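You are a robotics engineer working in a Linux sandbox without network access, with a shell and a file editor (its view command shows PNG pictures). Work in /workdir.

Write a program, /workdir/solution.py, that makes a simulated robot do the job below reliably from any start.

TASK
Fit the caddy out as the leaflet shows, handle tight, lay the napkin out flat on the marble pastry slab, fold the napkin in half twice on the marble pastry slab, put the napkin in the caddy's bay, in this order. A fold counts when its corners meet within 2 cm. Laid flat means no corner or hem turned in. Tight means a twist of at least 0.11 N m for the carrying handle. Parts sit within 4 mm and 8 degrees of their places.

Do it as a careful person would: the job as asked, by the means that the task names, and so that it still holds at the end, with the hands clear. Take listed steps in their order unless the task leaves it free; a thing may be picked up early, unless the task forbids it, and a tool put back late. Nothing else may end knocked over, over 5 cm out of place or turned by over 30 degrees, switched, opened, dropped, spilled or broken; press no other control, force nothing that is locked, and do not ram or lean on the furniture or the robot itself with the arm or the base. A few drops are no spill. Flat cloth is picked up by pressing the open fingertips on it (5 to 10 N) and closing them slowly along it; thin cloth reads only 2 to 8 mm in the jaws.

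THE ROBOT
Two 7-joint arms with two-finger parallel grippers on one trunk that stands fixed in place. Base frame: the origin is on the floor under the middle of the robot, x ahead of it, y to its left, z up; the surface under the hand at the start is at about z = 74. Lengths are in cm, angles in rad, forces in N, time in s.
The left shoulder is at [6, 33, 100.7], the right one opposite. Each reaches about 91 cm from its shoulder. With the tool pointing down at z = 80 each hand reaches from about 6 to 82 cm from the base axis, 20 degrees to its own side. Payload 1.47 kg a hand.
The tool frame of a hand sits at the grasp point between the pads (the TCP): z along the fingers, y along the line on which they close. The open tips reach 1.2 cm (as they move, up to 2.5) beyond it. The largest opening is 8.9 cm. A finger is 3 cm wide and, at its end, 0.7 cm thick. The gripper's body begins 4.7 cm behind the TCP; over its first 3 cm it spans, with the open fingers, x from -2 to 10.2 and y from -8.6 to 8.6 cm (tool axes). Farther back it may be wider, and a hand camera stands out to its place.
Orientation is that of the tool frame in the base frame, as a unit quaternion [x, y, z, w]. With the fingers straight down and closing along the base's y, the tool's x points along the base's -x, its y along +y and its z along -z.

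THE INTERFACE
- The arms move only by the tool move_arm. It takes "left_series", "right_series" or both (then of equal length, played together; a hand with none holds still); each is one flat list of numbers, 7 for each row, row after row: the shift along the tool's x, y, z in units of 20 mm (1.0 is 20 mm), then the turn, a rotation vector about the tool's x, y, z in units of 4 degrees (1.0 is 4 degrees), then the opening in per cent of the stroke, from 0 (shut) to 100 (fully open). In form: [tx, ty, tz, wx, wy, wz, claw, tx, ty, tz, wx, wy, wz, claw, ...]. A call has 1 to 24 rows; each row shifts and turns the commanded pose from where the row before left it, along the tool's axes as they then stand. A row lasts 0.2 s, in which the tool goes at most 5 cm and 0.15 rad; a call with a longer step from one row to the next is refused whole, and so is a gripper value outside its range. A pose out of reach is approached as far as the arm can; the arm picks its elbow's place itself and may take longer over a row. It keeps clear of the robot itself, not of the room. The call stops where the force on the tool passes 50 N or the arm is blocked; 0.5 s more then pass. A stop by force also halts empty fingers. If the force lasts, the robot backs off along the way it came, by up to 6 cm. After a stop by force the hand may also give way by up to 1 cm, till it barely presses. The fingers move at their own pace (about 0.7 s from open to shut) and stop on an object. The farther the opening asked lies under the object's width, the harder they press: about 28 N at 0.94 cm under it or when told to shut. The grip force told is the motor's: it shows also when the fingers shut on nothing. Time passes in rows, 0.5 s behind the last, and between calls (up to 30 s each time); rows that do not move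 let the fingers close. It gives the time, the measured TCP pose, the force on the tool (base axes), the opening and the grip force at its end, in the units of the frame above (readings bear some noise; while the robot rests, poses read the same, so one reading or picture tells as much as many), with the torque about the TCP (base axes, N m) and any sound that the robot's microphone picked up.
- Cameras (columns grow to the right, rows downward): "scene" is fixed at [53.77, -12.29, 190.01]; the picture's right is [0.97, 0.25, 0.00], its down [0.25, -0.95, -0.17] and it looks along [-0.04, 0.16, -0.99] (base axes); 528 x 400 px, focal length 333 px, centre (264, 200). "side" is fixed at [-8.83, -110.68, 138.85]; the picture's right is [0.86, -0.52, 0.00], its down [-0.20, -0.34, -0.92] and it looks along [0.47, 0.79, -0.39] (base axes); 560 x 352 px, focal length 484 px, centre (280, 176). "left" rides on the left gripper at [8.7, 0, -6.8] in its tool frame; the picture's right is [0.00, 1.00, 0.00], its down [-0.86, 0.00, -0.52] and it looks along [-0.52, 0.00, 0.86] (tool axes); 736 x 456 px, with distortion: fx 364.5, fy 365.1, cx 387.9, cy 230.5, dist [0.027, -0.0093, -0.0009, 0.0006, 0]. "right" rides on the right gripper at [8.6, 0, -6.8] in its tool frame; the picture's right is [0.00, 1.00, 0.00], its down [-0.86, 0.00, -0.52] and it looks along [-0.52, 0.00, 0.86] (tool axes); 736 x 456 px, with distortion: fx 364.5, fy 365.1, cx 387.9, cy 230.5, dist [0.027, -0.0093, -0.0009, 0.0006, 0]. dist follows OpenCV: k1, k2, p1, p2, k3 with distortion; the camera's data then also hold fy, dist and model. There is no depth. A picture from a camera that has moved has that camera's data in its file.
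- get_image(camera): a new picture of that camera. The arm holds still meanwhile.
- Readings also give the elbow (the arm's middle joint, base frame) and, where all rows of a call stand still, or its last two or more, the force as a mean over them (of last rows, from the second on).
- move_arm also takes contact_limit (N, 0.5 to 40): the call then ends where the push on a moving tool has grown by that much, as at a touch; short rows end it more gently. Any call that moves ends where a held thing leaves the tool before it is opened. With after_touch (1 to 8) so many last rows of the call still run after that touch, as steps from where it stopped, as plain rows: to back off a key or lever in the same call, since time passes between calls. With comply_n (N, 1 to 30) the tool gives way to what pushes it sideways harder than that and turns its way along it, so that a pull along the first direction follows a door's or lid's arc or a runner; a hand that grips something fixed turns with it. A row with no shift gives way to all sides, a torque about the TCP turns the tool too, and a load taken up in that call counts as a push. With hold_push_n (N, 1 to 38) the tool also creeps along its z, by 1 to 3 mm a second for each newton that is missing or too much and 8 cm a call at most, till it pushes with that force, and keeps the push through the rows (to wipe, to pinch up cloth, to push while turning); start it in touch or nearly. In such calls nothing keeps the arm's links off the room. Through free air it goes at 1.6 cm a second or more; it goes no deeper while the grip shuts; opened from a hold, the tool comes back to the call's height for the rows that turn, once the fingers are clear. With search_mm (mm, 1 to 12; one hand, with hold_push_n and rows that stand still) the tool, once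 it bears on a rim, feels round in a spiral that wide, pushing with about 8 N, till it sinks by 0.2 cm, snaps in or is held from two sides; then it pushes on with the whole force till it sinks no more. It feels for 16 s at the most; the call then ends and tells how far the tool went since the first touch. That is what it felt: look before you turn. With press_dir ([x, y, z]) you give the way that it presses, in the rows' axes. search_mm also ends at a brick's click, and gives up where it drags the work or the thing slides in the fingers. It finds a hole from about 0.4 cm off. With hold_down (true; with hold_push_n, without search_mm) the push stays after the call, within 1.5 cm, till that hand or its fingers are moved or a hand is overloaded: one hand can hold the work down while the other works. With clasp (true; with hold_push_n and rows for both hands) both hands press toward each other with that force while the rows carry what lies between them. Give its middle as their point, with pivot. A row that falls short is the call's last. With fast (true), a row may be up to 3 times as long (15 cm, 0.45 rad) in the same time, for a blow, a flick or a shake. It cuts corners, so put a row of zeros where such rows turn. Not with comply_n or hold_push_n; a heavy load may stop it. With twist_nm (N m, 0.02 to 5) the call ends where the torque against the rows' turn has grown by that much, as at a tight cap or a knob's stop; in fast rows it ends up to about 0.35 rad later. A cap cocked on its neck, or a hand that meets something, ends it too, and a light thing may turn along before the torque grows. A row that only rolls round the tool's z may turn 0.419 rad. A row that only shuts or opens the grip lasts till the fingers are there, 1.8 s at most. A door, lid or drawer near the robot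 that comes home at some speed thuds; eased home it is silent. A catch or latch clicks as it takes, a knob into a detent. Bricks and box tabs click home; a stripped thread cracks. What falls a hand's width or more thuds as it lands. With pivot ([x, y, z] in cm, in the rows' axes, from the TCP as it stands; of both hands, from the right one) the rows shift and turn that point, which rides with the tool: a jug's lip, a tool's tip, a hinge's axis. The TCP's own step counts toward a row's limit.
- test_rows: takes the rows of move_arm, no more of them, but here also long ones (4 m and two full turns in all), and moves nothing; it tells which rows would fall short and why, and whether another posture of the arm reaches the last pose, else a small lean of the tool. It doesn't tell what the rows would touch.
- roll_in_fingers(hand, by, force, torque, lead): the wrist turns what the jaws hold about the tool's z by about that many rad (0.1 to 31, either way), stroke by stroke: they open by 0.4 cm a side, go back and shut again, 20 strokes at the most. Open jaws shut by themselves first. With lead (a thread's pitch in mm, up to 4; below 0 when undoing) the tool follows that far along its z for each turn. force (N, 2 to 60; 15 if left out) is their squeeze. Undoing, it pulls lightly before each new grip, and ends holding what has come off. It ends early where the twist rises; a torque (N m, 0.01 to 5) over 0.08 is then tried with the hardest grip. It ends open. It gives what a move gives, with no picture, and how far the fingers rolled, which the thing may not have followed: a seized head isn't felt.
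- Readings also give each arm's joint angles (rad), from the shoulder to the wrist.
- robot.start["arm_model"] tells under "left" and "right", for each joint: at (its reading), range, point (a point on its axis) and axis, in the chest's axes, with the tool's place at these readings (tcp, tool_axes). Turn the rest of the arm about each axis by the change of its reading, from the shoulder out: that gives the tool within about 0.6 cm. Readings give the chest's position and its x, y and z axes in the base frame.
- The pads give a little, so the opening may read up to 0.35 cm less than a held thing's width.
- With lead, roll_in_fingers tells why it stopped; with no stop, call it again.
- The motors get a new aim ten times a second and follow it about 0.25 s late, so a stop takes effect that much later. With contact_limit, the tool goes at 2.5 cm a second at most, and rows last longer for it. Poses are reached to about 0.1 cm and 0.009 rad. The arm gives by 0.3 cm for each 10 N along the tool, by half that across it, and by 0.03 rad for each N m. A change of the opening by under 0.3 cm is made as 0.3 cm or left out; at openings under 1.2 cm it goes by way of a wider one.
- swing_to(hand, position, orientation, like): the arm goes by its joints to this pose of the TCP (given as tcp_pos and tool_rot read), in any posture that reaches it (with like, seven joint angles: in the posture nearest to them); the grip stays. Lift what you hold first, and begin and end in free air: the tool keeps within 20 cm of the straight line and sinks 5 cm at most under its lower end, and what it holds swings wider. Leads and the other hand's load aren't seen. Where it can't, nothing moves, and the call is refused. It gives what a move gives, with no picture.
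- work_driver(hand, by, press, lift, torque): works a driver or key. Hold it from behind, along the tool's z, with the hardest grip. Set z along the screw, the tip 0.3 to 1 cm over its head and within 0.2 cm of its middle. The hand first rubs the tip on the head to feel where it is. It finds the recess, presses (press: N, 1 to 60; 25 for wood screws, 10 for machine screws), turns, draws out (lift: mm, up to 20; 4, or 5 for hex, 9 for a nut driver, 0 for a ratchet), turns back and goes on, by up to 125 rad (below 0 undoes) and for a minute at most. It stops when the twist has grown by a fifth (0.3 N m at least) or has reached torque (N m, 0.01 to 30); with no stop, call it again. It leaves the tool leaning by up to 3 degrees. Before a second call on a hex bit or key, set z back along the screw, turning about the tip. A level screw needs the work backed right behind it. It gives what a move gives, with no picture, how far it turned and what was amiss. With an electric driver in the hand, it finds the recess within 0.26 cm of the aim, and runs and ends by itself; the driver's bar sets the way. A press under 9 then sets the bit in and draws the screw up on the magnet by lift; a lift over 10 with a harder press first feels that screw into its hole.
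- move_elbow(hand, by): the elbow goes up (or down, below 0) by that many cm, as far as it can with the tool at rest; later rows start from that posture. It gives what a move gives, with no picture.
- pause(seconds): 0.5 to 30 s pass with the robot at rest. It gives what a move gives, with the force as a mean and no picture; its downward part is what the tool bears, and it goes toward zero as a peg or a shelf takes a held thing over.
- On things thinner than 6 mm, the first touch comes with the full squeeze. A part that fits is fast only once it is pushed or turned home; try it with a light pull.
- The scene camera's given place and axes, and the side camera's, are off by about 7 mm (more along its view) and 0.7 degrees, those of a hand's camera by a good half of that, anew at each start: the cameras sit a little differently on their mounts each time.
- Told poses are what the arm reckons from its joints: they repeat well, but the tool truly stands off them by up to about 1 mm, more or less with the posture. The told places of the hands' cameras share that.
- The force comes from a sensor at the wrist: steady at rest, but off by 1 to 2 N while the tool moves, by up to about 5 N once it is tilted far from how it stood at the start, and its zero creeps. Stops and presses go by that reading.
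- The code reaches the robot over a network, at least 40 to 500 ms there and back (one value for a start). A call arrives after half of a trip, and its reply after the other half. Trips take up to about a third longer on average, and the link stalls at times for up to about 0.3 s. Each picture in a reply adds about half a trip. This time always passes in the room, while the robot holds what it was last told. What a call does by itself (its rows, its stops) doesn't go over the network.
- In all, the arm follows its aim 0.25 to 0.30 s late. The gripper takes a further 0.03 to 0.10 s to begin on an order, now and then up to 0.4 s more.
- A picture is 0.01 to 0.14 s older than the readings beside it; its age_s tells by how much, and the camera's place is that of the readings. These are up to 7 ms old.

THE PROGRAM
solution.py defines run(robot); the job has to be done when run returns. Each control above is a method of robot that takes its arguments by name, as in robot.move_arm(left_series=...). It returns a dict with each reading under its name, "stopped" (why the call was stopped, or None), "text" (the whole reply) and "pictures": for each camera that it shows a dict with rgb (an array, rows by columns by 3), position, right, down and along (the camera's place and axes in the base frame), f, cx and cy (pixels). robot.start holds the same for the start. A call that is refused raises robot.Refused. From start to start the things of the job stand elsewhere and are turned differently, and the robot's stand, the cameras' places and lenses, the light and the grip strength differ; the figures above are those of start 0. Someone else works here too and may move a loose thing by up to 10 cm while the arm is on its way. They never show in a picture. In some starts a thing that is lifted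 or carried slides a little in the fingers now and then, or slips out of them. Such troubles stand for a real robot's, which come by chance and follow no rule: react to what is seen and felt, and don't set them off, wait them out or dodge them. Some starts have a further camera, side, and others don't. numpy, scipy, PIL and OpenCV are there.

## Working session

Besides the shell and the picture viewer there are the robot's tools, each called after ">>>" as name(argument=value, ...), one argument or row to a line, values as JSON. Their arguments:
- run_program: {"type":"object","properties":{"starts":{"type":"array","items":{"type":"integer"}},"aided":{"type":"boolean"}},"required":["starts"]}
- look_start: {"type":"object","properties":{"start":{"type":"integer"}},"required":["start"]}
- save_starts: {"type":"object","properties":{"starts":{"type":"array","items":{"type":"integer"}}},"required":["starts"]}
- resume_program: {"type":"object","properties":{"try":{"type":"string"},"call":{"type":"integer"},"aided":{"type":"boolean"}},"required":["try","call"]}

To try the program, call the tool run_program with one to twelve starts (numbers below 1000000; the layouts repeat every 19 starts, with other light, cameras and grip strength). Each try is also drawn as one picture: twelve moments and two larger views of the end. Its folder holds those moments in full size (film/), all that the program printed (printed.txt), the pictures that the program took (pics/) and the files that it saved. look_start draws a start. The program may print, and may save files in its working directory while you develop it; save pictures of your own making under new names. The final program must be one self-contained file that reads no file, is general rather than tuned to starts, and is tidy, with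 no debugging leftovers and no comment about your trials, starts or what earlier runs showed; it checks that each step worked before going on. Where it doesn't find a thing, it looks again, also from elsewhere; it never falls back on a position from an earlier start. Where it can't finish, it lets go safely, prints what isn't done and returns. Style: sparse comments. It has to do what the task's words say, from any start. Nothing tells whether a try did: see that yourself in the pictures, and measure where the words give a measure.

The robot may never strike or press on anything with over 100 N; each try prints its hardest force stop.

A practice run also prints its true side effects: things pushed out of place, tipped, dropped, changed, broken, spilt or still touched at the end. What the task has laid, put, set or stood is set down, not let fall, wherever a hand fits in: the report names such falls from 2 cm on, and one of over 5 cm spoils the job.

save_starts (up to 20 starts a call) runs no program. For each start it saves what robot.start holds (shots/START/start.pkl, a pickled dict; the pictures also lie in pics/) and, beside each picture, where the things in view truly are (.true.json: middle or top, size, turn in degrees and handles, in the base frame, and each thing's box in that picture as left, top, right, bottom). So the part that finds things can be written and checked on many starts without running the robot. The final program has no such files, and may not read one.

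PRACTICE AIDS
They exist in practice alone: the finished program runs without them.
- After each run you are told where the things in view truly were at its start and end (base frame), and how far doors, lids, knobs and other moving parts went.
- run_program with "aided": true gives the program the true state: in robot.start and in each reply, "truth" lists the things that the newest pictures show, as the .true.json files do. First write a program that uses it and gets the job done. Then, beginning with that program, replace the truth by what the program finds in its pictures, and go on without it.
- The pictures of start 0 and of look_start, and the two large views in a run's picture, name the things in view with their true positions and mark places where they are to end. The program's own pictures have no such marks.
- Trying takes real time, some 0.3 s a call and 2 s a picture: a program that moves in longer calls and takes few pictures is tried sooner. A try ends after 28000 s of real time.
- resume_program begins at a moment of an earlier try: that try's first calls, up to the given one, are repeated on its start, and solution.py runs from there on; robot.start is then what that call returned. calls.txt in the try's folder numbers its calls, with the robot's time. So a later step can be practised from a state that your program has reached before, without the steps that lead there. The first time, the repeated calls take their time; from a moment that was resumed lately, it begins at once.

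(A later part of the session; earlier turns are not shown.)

View /tmp/a.png

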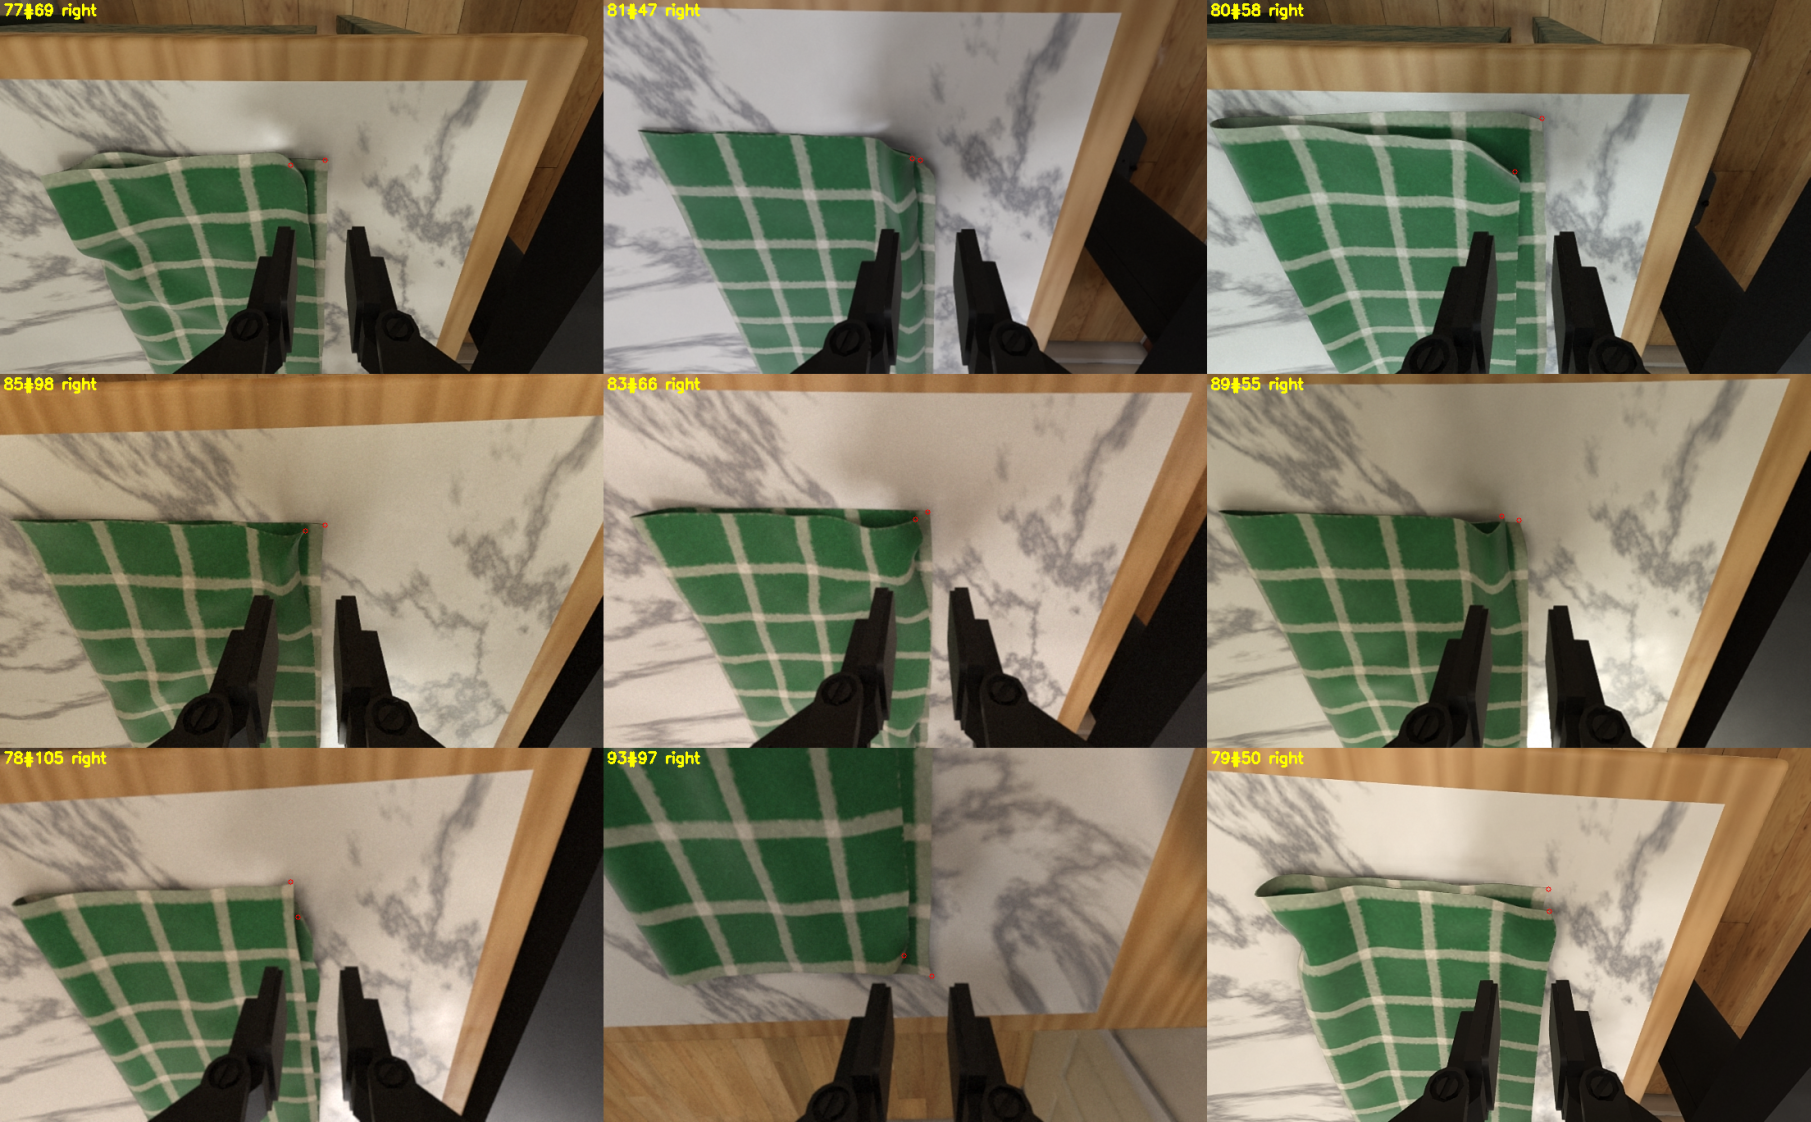

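```bash
cd /workdir; wc -l src/*.py; cat src/cloth_do.py
```

```text
   788 src/cloth_do.py
   439 src/cloth_do_044.py
   531 src/cloth_do_056.py
   578 src/cloth_do_058.py
   634 src/cloth_do_060.py
   701 src/cloth_do_061.py
   744 src/cloth_do_062.py
   788 src/cloth_do_063.py
   257 src/cloth_see.py
   209 src/cloth_see_061.py
   257 src/cloth_see_063.py
   437 src/core.py
   437 src/core_062.py
    34 src/dbg.py
    31 src/dbgc.py
    17 src/e1.py
    32 src/exp1.py
    28 src/exp10.py
    38 src/exp11.py
    38 src/exp12.py
    32 src/exp13.py
    61 src/exp14.py
    16 src/exp2.py
    13 src/exp3.py
    47 src/exp4.py
     9 src/exp5.py
    21 src/exp6.py
    19 src/exp7.py
    34 src/exp8.py
    18 src/exp9.py
    17 src/main.py
   354 src/old_cloth_do.py
   461 src/parts_do.py
   434 src/parts_do_062.py
   461 src/parts_do_063.py
   236 src/parts_see.py
    14 src/res.py
   200 src/room.py
   187 src/room_062.py
   166 src/survey.py
    83 src/xl.py
   162 src/xlib.py
 10063 total
# ---------------------------------------------------------------- handling the napkin

LOOSE = 25.0
INSET = 2.2
RIDGE_LEANS = np.linspace(-0.36, 0.36, 7)
PINNING = -0.02
JUT, GAP, FACE = 2.35, 0.5, 1.2
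BITE = 3.4
WIDEST = 28.5
ONE_LAYER = 0.145


class Hold:
    """A way to set fingers down across an edge of the napkin, of one hand or of two that stand `span` apart.

    The inner finger stands `bite` inside the edge when the jaws are `width` open; pinned, it stays there as they move.
    The frame lies between the shut fingertips, with x outward. The cloth is drawn along x (sense 1) or against it
    (sense -1, which turns it over). A tilt lowers the outer finger. A chord is stretched once it hangs.
    """

    def __init__(self, kind, edge, out, bite=BITE, width=4.0, pinned=True, tilt=0.022, span=0.0, sense=1, tilts=()):
        self.kind, self.depth = kind, bite - (not pinned) * width / 2
        self.frame = Rect(edge - self.depth * out, bearing(out))
        self.points = np.array([(0, span / 2), (0, -span / 2)] if span else [(0, 0)], float)
        self.width, self.pinned, self.span, self.sense = width, pinned, span, sense
        self.tilts, self.by_faces = dict(enumerate((tilt, *tilts))), bool(tilts)
        self.stretch = max(WIDEST / span, 1) if kind == "chord" else 1
        self.tag = bite, width, pinned, tilt

    def spreading(self, outline, needs):
        """Notes the outline that the lay should give, and the pairs of places that the next step will need."""
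        self.outline = np.multiply(outline, (self.sense, 1.0))
        self.needs = [np.multiply(pairs, (self.sense, 1.0)) for pairs in needs]
        self.hang = abs(self.outline[:, 0]).max()
        return self

    def like(self, other):
        return (self.kind == other.kind and norm(self.frame.centre - other.frame.centre) < 4
                and abs(wrap(self.frame.angle - other.frame.angle)) < 0.4)


def sheet(front, aside=0.0):
    return Rect((front - SIDE / 2, aside), 0, (SIDE, SIDE)).corners()


def whole(hold, front):
    """A hold that leaves the whole napkin open, with its leading hem at `front`."""
    a, b, c, d = Rect((front - SIDE / 2, 0), 0, [SIDE - 7] * 2).corners()
    return hold.spreading(sheet(front), [[(a, b), (c, d)], [(b, c), (d, a)]])


def by_tip(place, out, sense):
    depth = 4.2
    end = depth - SIDE * math.sqrt(2)
    return Hold("tip", place, out, depth + 2.3, 4.6, False, 0.004, sense=sense).spreading(
        [(depth, 0), (end + 17, 16), (end, 0), (end + 17, -16)],
        [[[(end + 3, 0), (end + 13, 10 * side)] for side in (-1, 1)]])


def by_chord(first, second, centre, sense):
    middle, out = (first + second) / 2, across(unit(first - second))
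    out *= math.copysign(1, out @ (middle - centre))
    return whole(Hold("chord", middle + 2.3 * out, out, 4.6, 4.6, False, 0.004, norm(first - second), sense), 2.8)


def by_hem(hem, sense, inset=INSET, **pinch):
    span = min(hem.length, SIDE) - 2 * inset
    hold = Hold("hem" if hem.length > SIDE - 3.5 else "part", hem.ends.mean(0), -hem.inward, span=span, sense=sense, **pinch)
    front = hold.depth - 0.4
    if hold.kind == "hem":
        return whole(hold, front)
    side = 1 if hem.corner[1] > hem.corner[0] else -1
    near = side * (span / 2 + inset)
    return hold.spreading(sheet(front, near - side * SIDE / 2), [[[(front - INSET, near), (front - SIDE + INSET, near)]]])


def by_faces(kind, brink, edge, length, sense, tilts):
    """A hold on the part of the folded napkin that juts out over the brink, `length` from the given edge."""
    end = edge.ends.mean(0) + length * edge.inward
    return Hold(kind, end, edge.inward, brink.local(end)[0] - GAP, 5.5, -math.cos(FACE), FACE, sense=sense, tilts=tilts)


def facing(cloth, way):
    """The edge from which the cloth stretches in that way."""
    return max(cloth.edges, key=lambda edge: edge.inward @ way)


def by_stroke(place, out, bite, beyond, span=0.0):
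    return [(-short, Hold("stroke", place, out, bite, min(bite + beyond, 8.4) - short, tilt=PINNING, span=span))
            for short in (0, 1, 2)]


def ways_to_spread(cloth):
    """Holds that may open the napkin further, each with its worth."""
    tips = cloth.tips()[:5]
    for sense in (1, -1):
        for hem in cloth.hems:
            if hem.length > 13:
                worth = 23 + 5 * sum(hem.corner) if hem.length > SIDE - 3.5 else 0.55 * hem.length + 2 + 3 * sum(hem.corner)
                yield worth, by_hem(hem, sense)
        for likeness, place, out in tips:
            yield 5 * likeness + 0.3 * (norm(place - cloth.centre) - 20), by_tip(place, out, sense)
        for pair in itertools.combinations(tips, 2):
            first, second = (place - 3.8 * out for _, place, out in pair)
            if 12 < norm(first - second) < 38:
                worth = 9 + 5 * (pair[0][0] + pair[1][0]) - 5 * ramp(norm(first - second), 24, 30)
                yield worth, by_chord(first, second, cloth.centre, sense)


def ways_to_turn(cloth, flip):
    """Holds that lay the nearly open napkin anew, by a hem with few dents."""
    dents = np.array([depth for depth, _, _ in cloth.dents] * 2)
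    for index, edge in enumerate(cloth.edges):
        gaps = np.linalg.norm(cloth.outline[:, None] - np.linspace(*edge.ends, 7)[1:-1], axis=-1).min(0)
        flaws = 0.75 * dents[3 * index:3 * index + 4].sum() + 2 * gaps.max() + 2.5 * max(SIDE - edge.length - 0.5, 0)
        for sense in (1, -1):
            yield 26 + 5 * sense * (-1 if flip else 1) - flaws, by_hem(edge, sense)


def widened(station, by):
    first, second = (position for position, _ in station.values())
    return {hand: (position + side * by / 2 * unit(second - first), axes)
            for side, (hand, (position, axes)) in zip((-1, 1), station.items())}


class Napkin:
    """Lays the napkin out, folds it twice and stows it; a look after each move tells how far it has come.

    A path is a list of (frame of the hold, height of the fingertips, key); the hands' leans are chosen at whole keys.
    """

    def __init__(self, rig, room, slab, fitter):
        self.rig, self.room, self.slab, self.fitter = rig, room, slab, fitter
        self.table = Rect(slab.centre + (4, 4), slab.angle, slab.size + 8)
        self.centre, self.spines = slab.centre + (10, 0), []
        self.idle, self.widest, self.dented, self.held = 0, 0.0, np.inf, np.zeros(2)
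        self.chance, self.eases, self.barred = np.random.default_rng(int(1000 * rig.table)), {}, []
        self.under, self.doubt, self.checked, self.undone = [], 0.0, False, 0
        self.turned, self.worst, self.hangings = False, 0.0, 0

    @property
    def caddy(self):
        return self.fitter.caddy

    @property
    def bay(self):
        return Rect(self.caddy.world(BAY_CENTRE), self.caddy.angle, BAY)

    def floor(self, xy):
        return self.rig.table + (CADDY_TOP - BAY_DEPTH) * (self.caddy.margin(xy) > 0)

    def look(self):
        rig, slab = self.rig, self.slab
        height = 42 if self.spines else 52
        for spot in (self.centre, slab.centre, self.bay.centre, slab.centre + (20, 0), slab.centre + (20, 30)):
            hand, other = HANDS[::1 if spot[1] > 8 else -1]
            self.room.park(other)
            views, aim, cloth = [], spot, None
            while len(views) < 3 and (cloth is None or len(cloth.cut)):
                out = ray(rig.outward(hand, aim))
                views.append(self.room.view(hand, aim + 4 * out, height, -4 * out))
                try:
                    cloth = Cloth(views, spot, self.floor(spot) + 0.2 + 0.25 * len(self.spines), slab)
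                except Failed:
                    break
                spot = self.centre = cloth.centre
                aim = (spot + cloth.cut.mean(0)) / 2 if len(cloth.cut) else spot
            if hand == "left":
                self.room.park(hand)
            if cloth:
                for hand in HANDS:
                    self.room.straighten(hand)
                return cloth
        raise Failed("the napkin was not found")

    # -------- planning

    def grips(self, hold, hands, frame, z):
        """Fingertips, heading and wrist angle of each hand when the hold stands at `frame`."""
        grips = {}
        for hand, (point, side) in hands.items():
            before, tips = hold.frame.world(point), at(frame.world(point), z)
            start, spin = hold.frame.angle + side, wrap(frame.angle - hold.frame.angle)
            outward = self.rig.outward(hand, before)
            wrist = wrap(start - outward) + spin - wrap(self.rig.outward(hand, tips) - outward)
            grips[hand] = tips, start + spin, wrist
        return grips

    def posture(self, hold, hands, frame, z, key=0):
        """The room left and the hands' axes. On the table the fingers lean only along the edge."""
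        height = z - self.floor(frame.centre)
        down, out = height < 0.1, ray(frame.angle)

        def leans(hand, tips, heading):
            away, ways = ray(self.rig.outward(hand, tips)), np.outer(RIDGE_LEANS, ray(heading))
            if hold.by_faces and (down or hold.kind == "fold"):
                ways = np.zeros((1, 2))
            elif not down:
                ways = np.concatenate([ways, np.outer(np.linspace(0.1, 0.2 + 0.07 * min(height, 15), 6), away)])
            # Under load the arm sags so that the finger nearer to its shoulder bears more.
            ways = ways - (hold.tilts.get(key, 0) + down * 0.007 * out @ away) * out
            return np.stack([np.linalg.norm(ways, axis=1), np.arctan2(ways[:, 1], ways[:, 0])], 1)

        frame = Rect(frame.centre + down * hold.pinned * hold.width / 2 * out, frame.angle)
        return self.room.postures(self.grips(hold, hands, frame, z), leans, finger_shape(hold.width if down else 1.5),
                                  5.0 if height < 5 else 0.5)

    def shares(self, hold):
        """The ways to share out a hold among the hands as (room left, hands), best first."""
        ways = [dict(zip(hands, zip(hold.points, sides))) for hands in itertools.permutations(HANDS[::-1], len(hold.points))
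                for sides in itertools.product((np.pi / 2, -np.pi / 2), repeat=len(hands))]
        ways = [(self.posture(hold, hands, hold.frame, self.floor(hold.frame.centre))[0], hands) for hands in ways]
        return sorted(ways, key=lambda way: -way[0])

    def ease(self, first, second):
        """How well the hands can take hold at two places."""
        key = frozenset(map(tuple, np.round([first, second])))
        if key not in self.eases:
            hold = Hold("", (first + second) / 2, across(unit(first - second)), 2, 4, False, 0, span=norm(first - second))
            self.eases[key] = self.shares(hold)[0][0] - 2.5 * unit(first - second)[0] ** 2
        return self.eases[key]

    def goals(self, hold):
        """Frames at which a hold may end so that the napkin lies well, each with its merit."""
        exact, drawn = hold.kind in ("hem", "slide"), hold.kind not in ("slide", "turn")
        area, least, ample = (self.slab, 2.5, 3.0) if exact else (self.table, 0.0, 3.5)
        middle, back = hold.outline.mean(0), np.array([-hold.sense * drawn, 0])
        rim = np.concatenate(np.linspace(hold.outline, np.roll(hold.outline, 1, 0), 4, False))
        passed = np.concatenate([rim, rim + 2.5 * back])
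        places = self.slab.centre + lattice(*[np.arange(-14.5, 14.6, 1.0)] * 2)
        for angle in self.slab.angle + np.radians(np.arange(0, 360, 90 if exact else 15)):
            turned, spin = Rect((0, 0), angle), abs(wrap(angle - hold.frame.angle))
            if spin > (0.8 if hold.kind == "slide" else 1.9):
                continue
            centres = places - turned.world(middle)
            swept = at(centres[:, None] + turned.world(passed), self.rig.table)
            room = np.min([area.margin(centres[:, None] + turned.world(hold.outline)).min(1) - least,
                           self.table.margin(centres[:, None] + turned.world(hold.points * hold.stretch + (hold.hang + 5) * back)).min(1) - 3.5,
                           self.room.distance(swept).min(1) - 0.1, -self.caddy.margin(swept).max(1) - 1.5], 0)
            merit = (np.sqrt(np.clip(room, 0, ample)) - 0.2 * spin
                     - 0.1 * np.linalg.norm(places - self.rig.shoulder["left"][:2], axis=1))
            merit[room < 0] = -np.inf
            for _ in range(10 if exact else 4):
                best = np.argmax(merit)
                if merit[best] > -np.inf:
                    goal = Rect(centres[best], angle)
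                    ease = max(min(self.ease(*goal.world(pair)) for pair in pairs) for pairs in hold.needs)
                    yield 6 + merit[best] + max(ease, -5), goal
                merit[np.linalg.norm(places - places[best], axis=1) < (1.8 if exact else 3.0)] = -np.inf

    def lays(self, hold):
        """Paths that hang the napkin up and draw it out on the slab."""
        return [(merit, self.drawn_out(hold, goal)) for merit, goal in self.goals(hold)]

    def hung_up(self, hold, frame, height):
        """The path that takes the hold to a height over the table at `frame`."""
        source = self.floor(hold.frame.centre)
        over = source > self.rig.table
        shift, spin = frame.centre - hold.frame.centre, wrap(frame.angle - hold.frame.angle)
        return [(Rect(hold.frame.centre + ramp(t, 0.4 * over, 1) * shift, hold.frame.angle + ramp(t, 0.33, 1) * spin),
                 source + (self.rig.table + height + 4 * over - source) * ramp(t, 0, 0.6 - 0.2 * over), t)
                for t in np.linspace(0, 1, 11)[1:]]

    def along(self, goal, points):
        """A path from (distance ahead of the goal, height, key)."""
        return [(Rect(goal.world((ahead, 0)), goal.angle), self.rig.table + height, key) for ahead, height, key in points]

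    def drawn_out(self, hold, goal):
        run, top = hold.hang + 5, hold.hang + 2
        slope = np.array([(0, 3.2), (3, 4.2), (hold.hang - 4, hold.hang - 3), (run, top)]).T
        points = [(-hold.sense * left, np.interp(left, *slope), 2 - left / run)
< truncated lines 316-572 >
...old)

    def finish(self, hold, frame):
        """Lets go at the end of a path, and strokes out the edge that was held."""
        way = hold.sense * ray(frame.angle)
        self.centre = frame.centre - {"half": 4, "fold": 5, "stow": 5, "tip": 20}.get(hold.kind, 14) * way
        carried = [hold.frame.axes @ spine * (hold.sense, 1) @ frame.axes for spine in self.spines]
        self.spines = {"half": [-way], "fold": self.spines + [-way], "stow": carried}.get(hold.kind, [])
        self.held, self.checked = way * (hold.kind == "hem"), False
        self.hangings = (self.hangings + 1) * (hold.kind == "stow")
        self.barred.clear()
        self.let_go(way)
        self.released(hold, frame)
        if hold.kind in ("hem", "half"):
            self.smooth(frame.centre + hold.depth * way, way, 7.8, 0.3, hold.span)

    def attempt(self, options, paths, action):
        """Does the best of the options; tells whether there was one."""
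        t = time.process_time()
        plan = self.choose(options, paths)[1:]
        log_plan(self, plan, options, t)
        if plan:
            try:
                action(*plan)
            except Halted as halt:
                log(self.rig, 'HALT', halt)
                self.barred.append(plan[0])
                self.put_down()
        return bool(plan)

    # -------- the steps

    def bring_round(self, cloth, options):
        """Turns the napkin on the table if the hands can hardly get at its best pair of places; tells whether it did."""
        def paths(hold):
            for merit, goal in self.goals(hold):
                path = self.sliding(hold, goal)
                swept = at([frame.world(hold.outline) for frame, _, _ in path], self.rig.table)
                if (max(self.ease(*goal.world(pair)) for pair, in hold.needs) > ease + 1
                        and self.room.distance(swept).min() > 0 and self.caddy.margin(swept).max() < -0.5):
                    yield merit, path

        top = max((worth for worth, _ in options), default=0)
        pairs = [hold.frame.world(hold.points) for worth, hold in options if hold.span and hold.sense > 0 and worth > top - 2]
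        ease = max((self.ease(*pair) for pair in pairs), default=AMPLE)
        hull = cv2.approxPolyDP(cv2.convexHull(cloth.outline.astype(np.float32)), 0.7, True)[:, 0]
        holds = [Hold("turn", cloth.centre, ray(angle), 3.5, 7.0, False, 0) for angle in (0.8, 2.4)]
        return ease < 1 and self.attempt(
            [(0, hold.spreading(hold.frame.local(hull), [[hold.frame.local(pair)] for pair in pairs])) for hold in holds
             if cloth.covers(hold.frame.world([(-4.5, 0), (4.5, 0)])).all()], paths, self.slide)

    def spread(self, cloth, options=None):
        turned, self.turned = self.turned, False
        if options is None:
            bounds = np.prod(cv2.minAreaRect(cloth.outline.astype(np.float32))[1])
            stuck = 0.88 * bounds < cloth.area < 0.6 * SIDE ** 2 and self.idle % 2 == 1 or self.idle % 4 == 3
            options = [option for option in ways_to_spread(cloth) if turned or not stuck or option[1].kind == "tip"]
            if not turned and self.bring_round(cloth, options):
                return
        options = [(worth + (not turned) * min(self.idle, 4) * self.chance.normal(), hold) for worth, hold in options]
        if not self.attempt(options, self.lays, self.carry):
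            outs = [ray(angle) for angle in np.arange(0, 2 * np.pi, 0.7)]
            options = [(0, by_tip(cloth.outline[np.argmax(cloth.outline @ out)], out, 1)) for out in outs]
            if not self.attempt(options, self.lays, self.carry):
                self.barred.clear()
                self.shake_off()

    def shake_off(self):
        """Frees the hands of any cloth that has caught on them, over the slab."""
        rig = self.rig
        for hand in HANDS:
            self.room.park(OTHER[hand])
            spot = self.slab.world((0, 12 if hand == "left" else 0))
            heading = rig.outward(hand, spot)
            self.room.reach(hand, rig.in_reach(hand, at(spot, rig.table + 30), tool(heading)), 0)
            rig.go(hand, *[(*rig.in_reach(hand, at(spot, rig.table + height), tool(heading + spin, lean)), 0)
                           for height, spin, lean in ((12, 0, 0.8), (12, 1.5, 0), (12, -1.5, 0), (30, 0, 0))])

    def smooth(self, place, out, bite, beyond, span=0.0):
        """Strokes the cloth out toward a place on its edge, or toward two; tells whether there was room for it."""
        def still(hold):
            return [(0, [(hold.frame, self.floor(hold.frame.centre), 0)])]

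        return (self.attempt(by_stroke(place, out, bite, beyond, span), still, self.stroke)
                or bool(span) and any([self.smooth(place + side * span * across(out), out, bite, beyond) for side in (-0.5, 0.5)]))

    def sliding(self, hold, goal):
        way, spin = goal.centre - hold.frame.centre, wrap(goal.angle - hold.frame.angle)
        return [(Rect(hold.frame.centre + t * way, hold.frame.angle + t * spin), self.floor(goal.centre), t)
                for t in np.linspace(0, 1, math.ceil(max(norm(way) / 0.8, abs(spin) / 0.04)) + 2)[1:]]

    def shift(self, cloth):
        """Slides the open napkin to a better place on the slab, if there is one."""
        def paths(hold):
            return [(merit, path) for merit, goal in self.goals(hold) if len(path := self.sliding(hold, goal)) > 3]

        return self.attempt([(0, whole(Hold("slide", cloth.shape.centre, -edge.inward, 3.5, 7.0, False, 0), SIDE / 2))
                             for edge in edges_of(cloth.shape)[:2]], paths, self.slide)

    def from_brink(self, cloth, length, holds, paths):
        """Slides the folded napkin until it juts out over the brink; when it does, carries it off by its faces."""
        brink = self.room.brink
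        edge = facing(cloth, ray(brink.angle))
        way = unit(sum(np.sign(side.way @ edge.inward) * side.way for side in cloth.edges if abs(side.way @ edge.inward) > 0.7))
        edge = Hem(*(edge.ends.mean(0) + np.outer((1, -1), HALF / 2 * across(way))))
        end = edge.ends.mean(0) + length * edge.inward
        jut, along = brink.local(end)
        log(self.rig, 'jut', jut, edge.inward @ brink.axes[1])
        if abs(jut - JUT) < 0.45 and abs(edge.inward @ brink.axes[1]) < 0.04:
            if self.attempt(holds(edge), lambda hold: paths(hold, edge), self.carry):
                return True
            places = [along + 4, along - 4]
        else:
            places = np.clip(along + np.array([0, 4, -4, 8, -8]), 11 - SLAB[0] / 2, SLAB[0] / 2 - 11)
        for place in places:
            there = Hem(*brink.world([(JUT - length, place + HALF / 2), (JUT - length, place - HALF / 2)]))
            if abs(place) < SLAB[0] / 2 - 10 and self.choose(holds(there), lambda hold: paths(hold, there))[1:]:
                goal = Rect(brink.world((JUT - 6, place)), brink.angle + np.pi / 2)
                hold = Hold("slide", end - 6 * edge.inward, across(edge.inward), 2.0, 4.0, False, 0)
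                return self.attempt([(0, hold)], lambda hold: [(0, self.sliding(hold, goal))], self.slide)
        return False

    def lay_out(self, cloth):
        """One move toward the napkin lying flat on the slab; when it does, the first fold."""
        depths = [depth for depth, _, _ in cloth.dents]
        if cloth.area < 0.83 * SIDE ** 2 or max(depths) > 6:
            return self.spread(cloth)
        self.turned = False
        dents = sorted((dent for dent in cloth.dents if dent[0] > (1.0 if self.idle < 7 else 1.6)), key=lambda dent: -dent[0])
        dented, before = sum(depth for depth, _, _ in dents), self.dented
        astray = self.slab.margin(cloth.corners).min() < 0.2
        if dents and dented < min(before - 1.0, 7 + 5 * self.held.any() + 20 * bool(self.idle)) and not (astray and len(dents) > 1):
            self.dented = dented
            if any([self.smooth(place, out, max(4.8, depth + 1.5), depth) for depth, place, out in dents[:3]]):
                return
        if dents or astray or not self.fold(cloth):
            flip = bool(dents) and before < np.inf
            options = [(worth + min(self.idle, 3) * self.chance.normal(), hold) for worth, hold in ways_to_turn(cloth, flip)]
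            self.attempt(options, self.lays, self.carry) or self.shift(cloth) or self.spread(cloth)

    def fold(self, cloth):
        return self.attempt([(-2 * edge.inward @ self.held, Hold("half", edge.ends.mean(0), -edge.inward, span=edge.length - 2 * INSET))
                             for edge in cloth.edges], self.halvings, self.carry)

    def fold_again(self, cloth):
        def holds(edge):
            return [(0, by_faces("fold", self.room.brink, edge, SIDE, -1, (0.35, 0, -0.25, -0.6)))]

        index = min(self.open_corners(cloth), key=lambda index: self.room.brink.local(cloth.corners[index])[0])
        self.under, self.doubt = [cloth.top_corner(index)[0], cloth.dents[3 * index][1]], 0.0
        return self.from_brink(cloth, SIDE, holds, lambda hold, edge: self.arc(hold, edge, 0.8))

    def stow(self, cloth):
        """Lays the packet in the bay; anew on the slab while its corners are uneven, since hanging evens them."""
        def holds(edge):
            return [(4 * tilt, by_faces("stow", self.room.brink, edge, HALF, sense, (0.55, 0, 0, 0, sense * tilt / 2, sense * tilt)))
                    for tilt in (0.5, 0.25, 0, -0.2) for sense in (1, -1)]

        def anew(hold, edge):
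            brink = self.room.brink
            return self.trailing(hold, brink.world((-3.5 - HALF / 2, brink.local(hold.frame.centre)[1])), [brink.angle])

        def into_bay(hold, edge):
            return self.trailing(hold, self.bay.centre, self.bay.angle + np.array([0, np.pi]))

        self.under = []
        if self.hangings < 2 and self.worst > 0.5 + 0.7 * self.hangings and self.from_brink(cloth, HALF, holds, anew):
            return True
        if self.juts(cloth):
            self.room.park("right")
            self.fitter.find_caddy()
        return self.from_brink(cloth, HALF, holds, into_bay)

    def tuck_in(self, cloth):
        """Slides the packet to the middle of the bay."""
        holds = [Hold("slide", cloth.shape.centre, edge.inward, 2.0, 4.0, False, 0) for edge in cloth.edges[:2]]
        spin = wrap(4 * (self.bay.angle - cloth.shape.angle)) / 4
        return self.attempt([(0, hold) for hold in holds],
                            lambda hold: [(0, self.sliding(hold, Rect(self.bay.centre, hold.frame.angle + spin)))], self.slide)

    def unfold(self, cloth):
        """Opens a fold that came out badly, if it can by the top layer's hem."""
        options = None
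        if len(self.spines) == 1:
            edge = facing(cloth, self.spines[0])
            tops = sorted((cloth.top_corner(index) for index in self.open_corners(cloth)), key=lambda top: top[0] @ edge.way)
            hem = Hem(*(end + (np.clip((top - end) @ edge.inward, 0, 4) + 2.5 * (match < 0.75)) * edge.inward
                        for end, (top, match) in zip(edge.ends, tops)))
            options = [(30 + 3 * sense, by_hem(hem, sense, 4.5, bite=6.2, pinned=False, tilt=0)) for sense in (1, -1)]
        self.spines, self.undone = [], self.undone + 1
        self.spread(cloth, options)

    def juts(self, cloth):
        return self.room.brink.local(cloth.outline)[:, 0].max() > 0

    def misfit(self, cloth):
        """How far the outline is from that of a napkin folded as often as this one was."""
        long = [len(self.spines) == 1 and abs(edge.way @ self.spines[0]) < 0.7 for edge in cloth.edges]
        gaps = abs(np.array([edge.length for edge in cloth.edges]) - np.where(long, SIDE, HALF))
        return max(gaps.max(), max(dent[0] for dent in cloth.dents[::3]) - 0.3) - 2.5 * self.juts(cloth)

    def open_corners(self, cloth):
        """The corners of the outline at which the napkin's own corners lie."""
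        return np.argsort(cloth.corners @ sum(self.spines))[:3 - len(self.spines)]

    def gap(self, cloth, index):
        """How far apart the layers' corners lie there, from the top one, the outline and what was seen beneath."""
        top, match = cloth.top_corner(index)
        corners = [top, cloth.dents[3 * index][1]] + [point for point in self.under if norm(point - top) < 9]
        gap = max(norm(a - b) for a, b in itertools.combinations(corners, 2)) + 6 * max(0.85 - match, 0) + self.doubt
        self.seen_gap(cloth, index, gap, corners, match)
        return gap

    def mend(self, cloth):
        """Strokes out or undoes a fold whose corners do not meet; tells whether it had to."""
        gaps = {} if self.checked or self.juts(cloth) else {index: self.gap(cloth, index) for index in self.open_corners(cloth)}
        fair, limit = MEETING[len(self.spines) - 1 + bool(self.hangings)]
        worst, before = max(gaps.values(), default=0), self.dented
        self.dented, self.worst = min(worst, before), worst or self.worst
        if fair < worst < min(before - 0.3, 4) and any([self.smooth(*cloth.dents[3 * index][1:], 6.0, -0.2)
                                                        for index, gap in gaps.items() if gap > fair]):
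            return True
        self.checked = worst < limit + 0.1 * self.undone
        if not self.checked:
            self.unfold(cloth)
        return not self.spines

    def advance(self, cloth):
        """Makes the next move; tells whether the napkin lies folded in the bay instead."""
        on_caddy = self.caddy.margin(cloth.outline).max() > 0
        while self.spines and (self.misfit(cloth) > 4 or on_caddy and (len(self.spines) == 1 or self.bay.margin(cloth.centre) < 3)):
            self.spines.pop()
        progress = cloth.area + 2 * SIDE ** 2 * len(self.spines)
        if not self.turned:
            self.idle = 0 if progress > self.widest + 30 or progress < self.widest - 400 else self.idle + 1
            self.widest = max(self.widest, progress) if self.idle else progress
        log(self.rig, 'STAGE', len(self.spines), self.idle, self.spines and self.misfit(cloth))
        if not self.spines:
            self.lay_out(cloth)
        elif self.idle > 12 or self.misfit(cloth) > 2.5:
            self.unfold(cloth)
        elif on_caddy and self.bay.margin(cloth.corners).min() < -0.5:
            self.tuck_in(cloth) or self.unfold(cloth)
        elif not self.mend(cloth):
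            if on_caddy:
                return True
            (self.fold_again if len(self.spines) == 1 else self.stow)(cloth) or self.unfold(cloth)
        return False

    def do(self):
        for _ in range(MOVES):
            try:
                if self.advance(self.look()):
                    return
            except Halted:
                self.put_down()
        raise Failed("the napkin is not " + ("laid flat and folded", "folded a second time", "in the bay")[len(self.spines)])


MOVES, HALF = 70, 16.3
MEETING = (1.4, 2.1), (1.9, 2.4), (1.5, 1.8)
```

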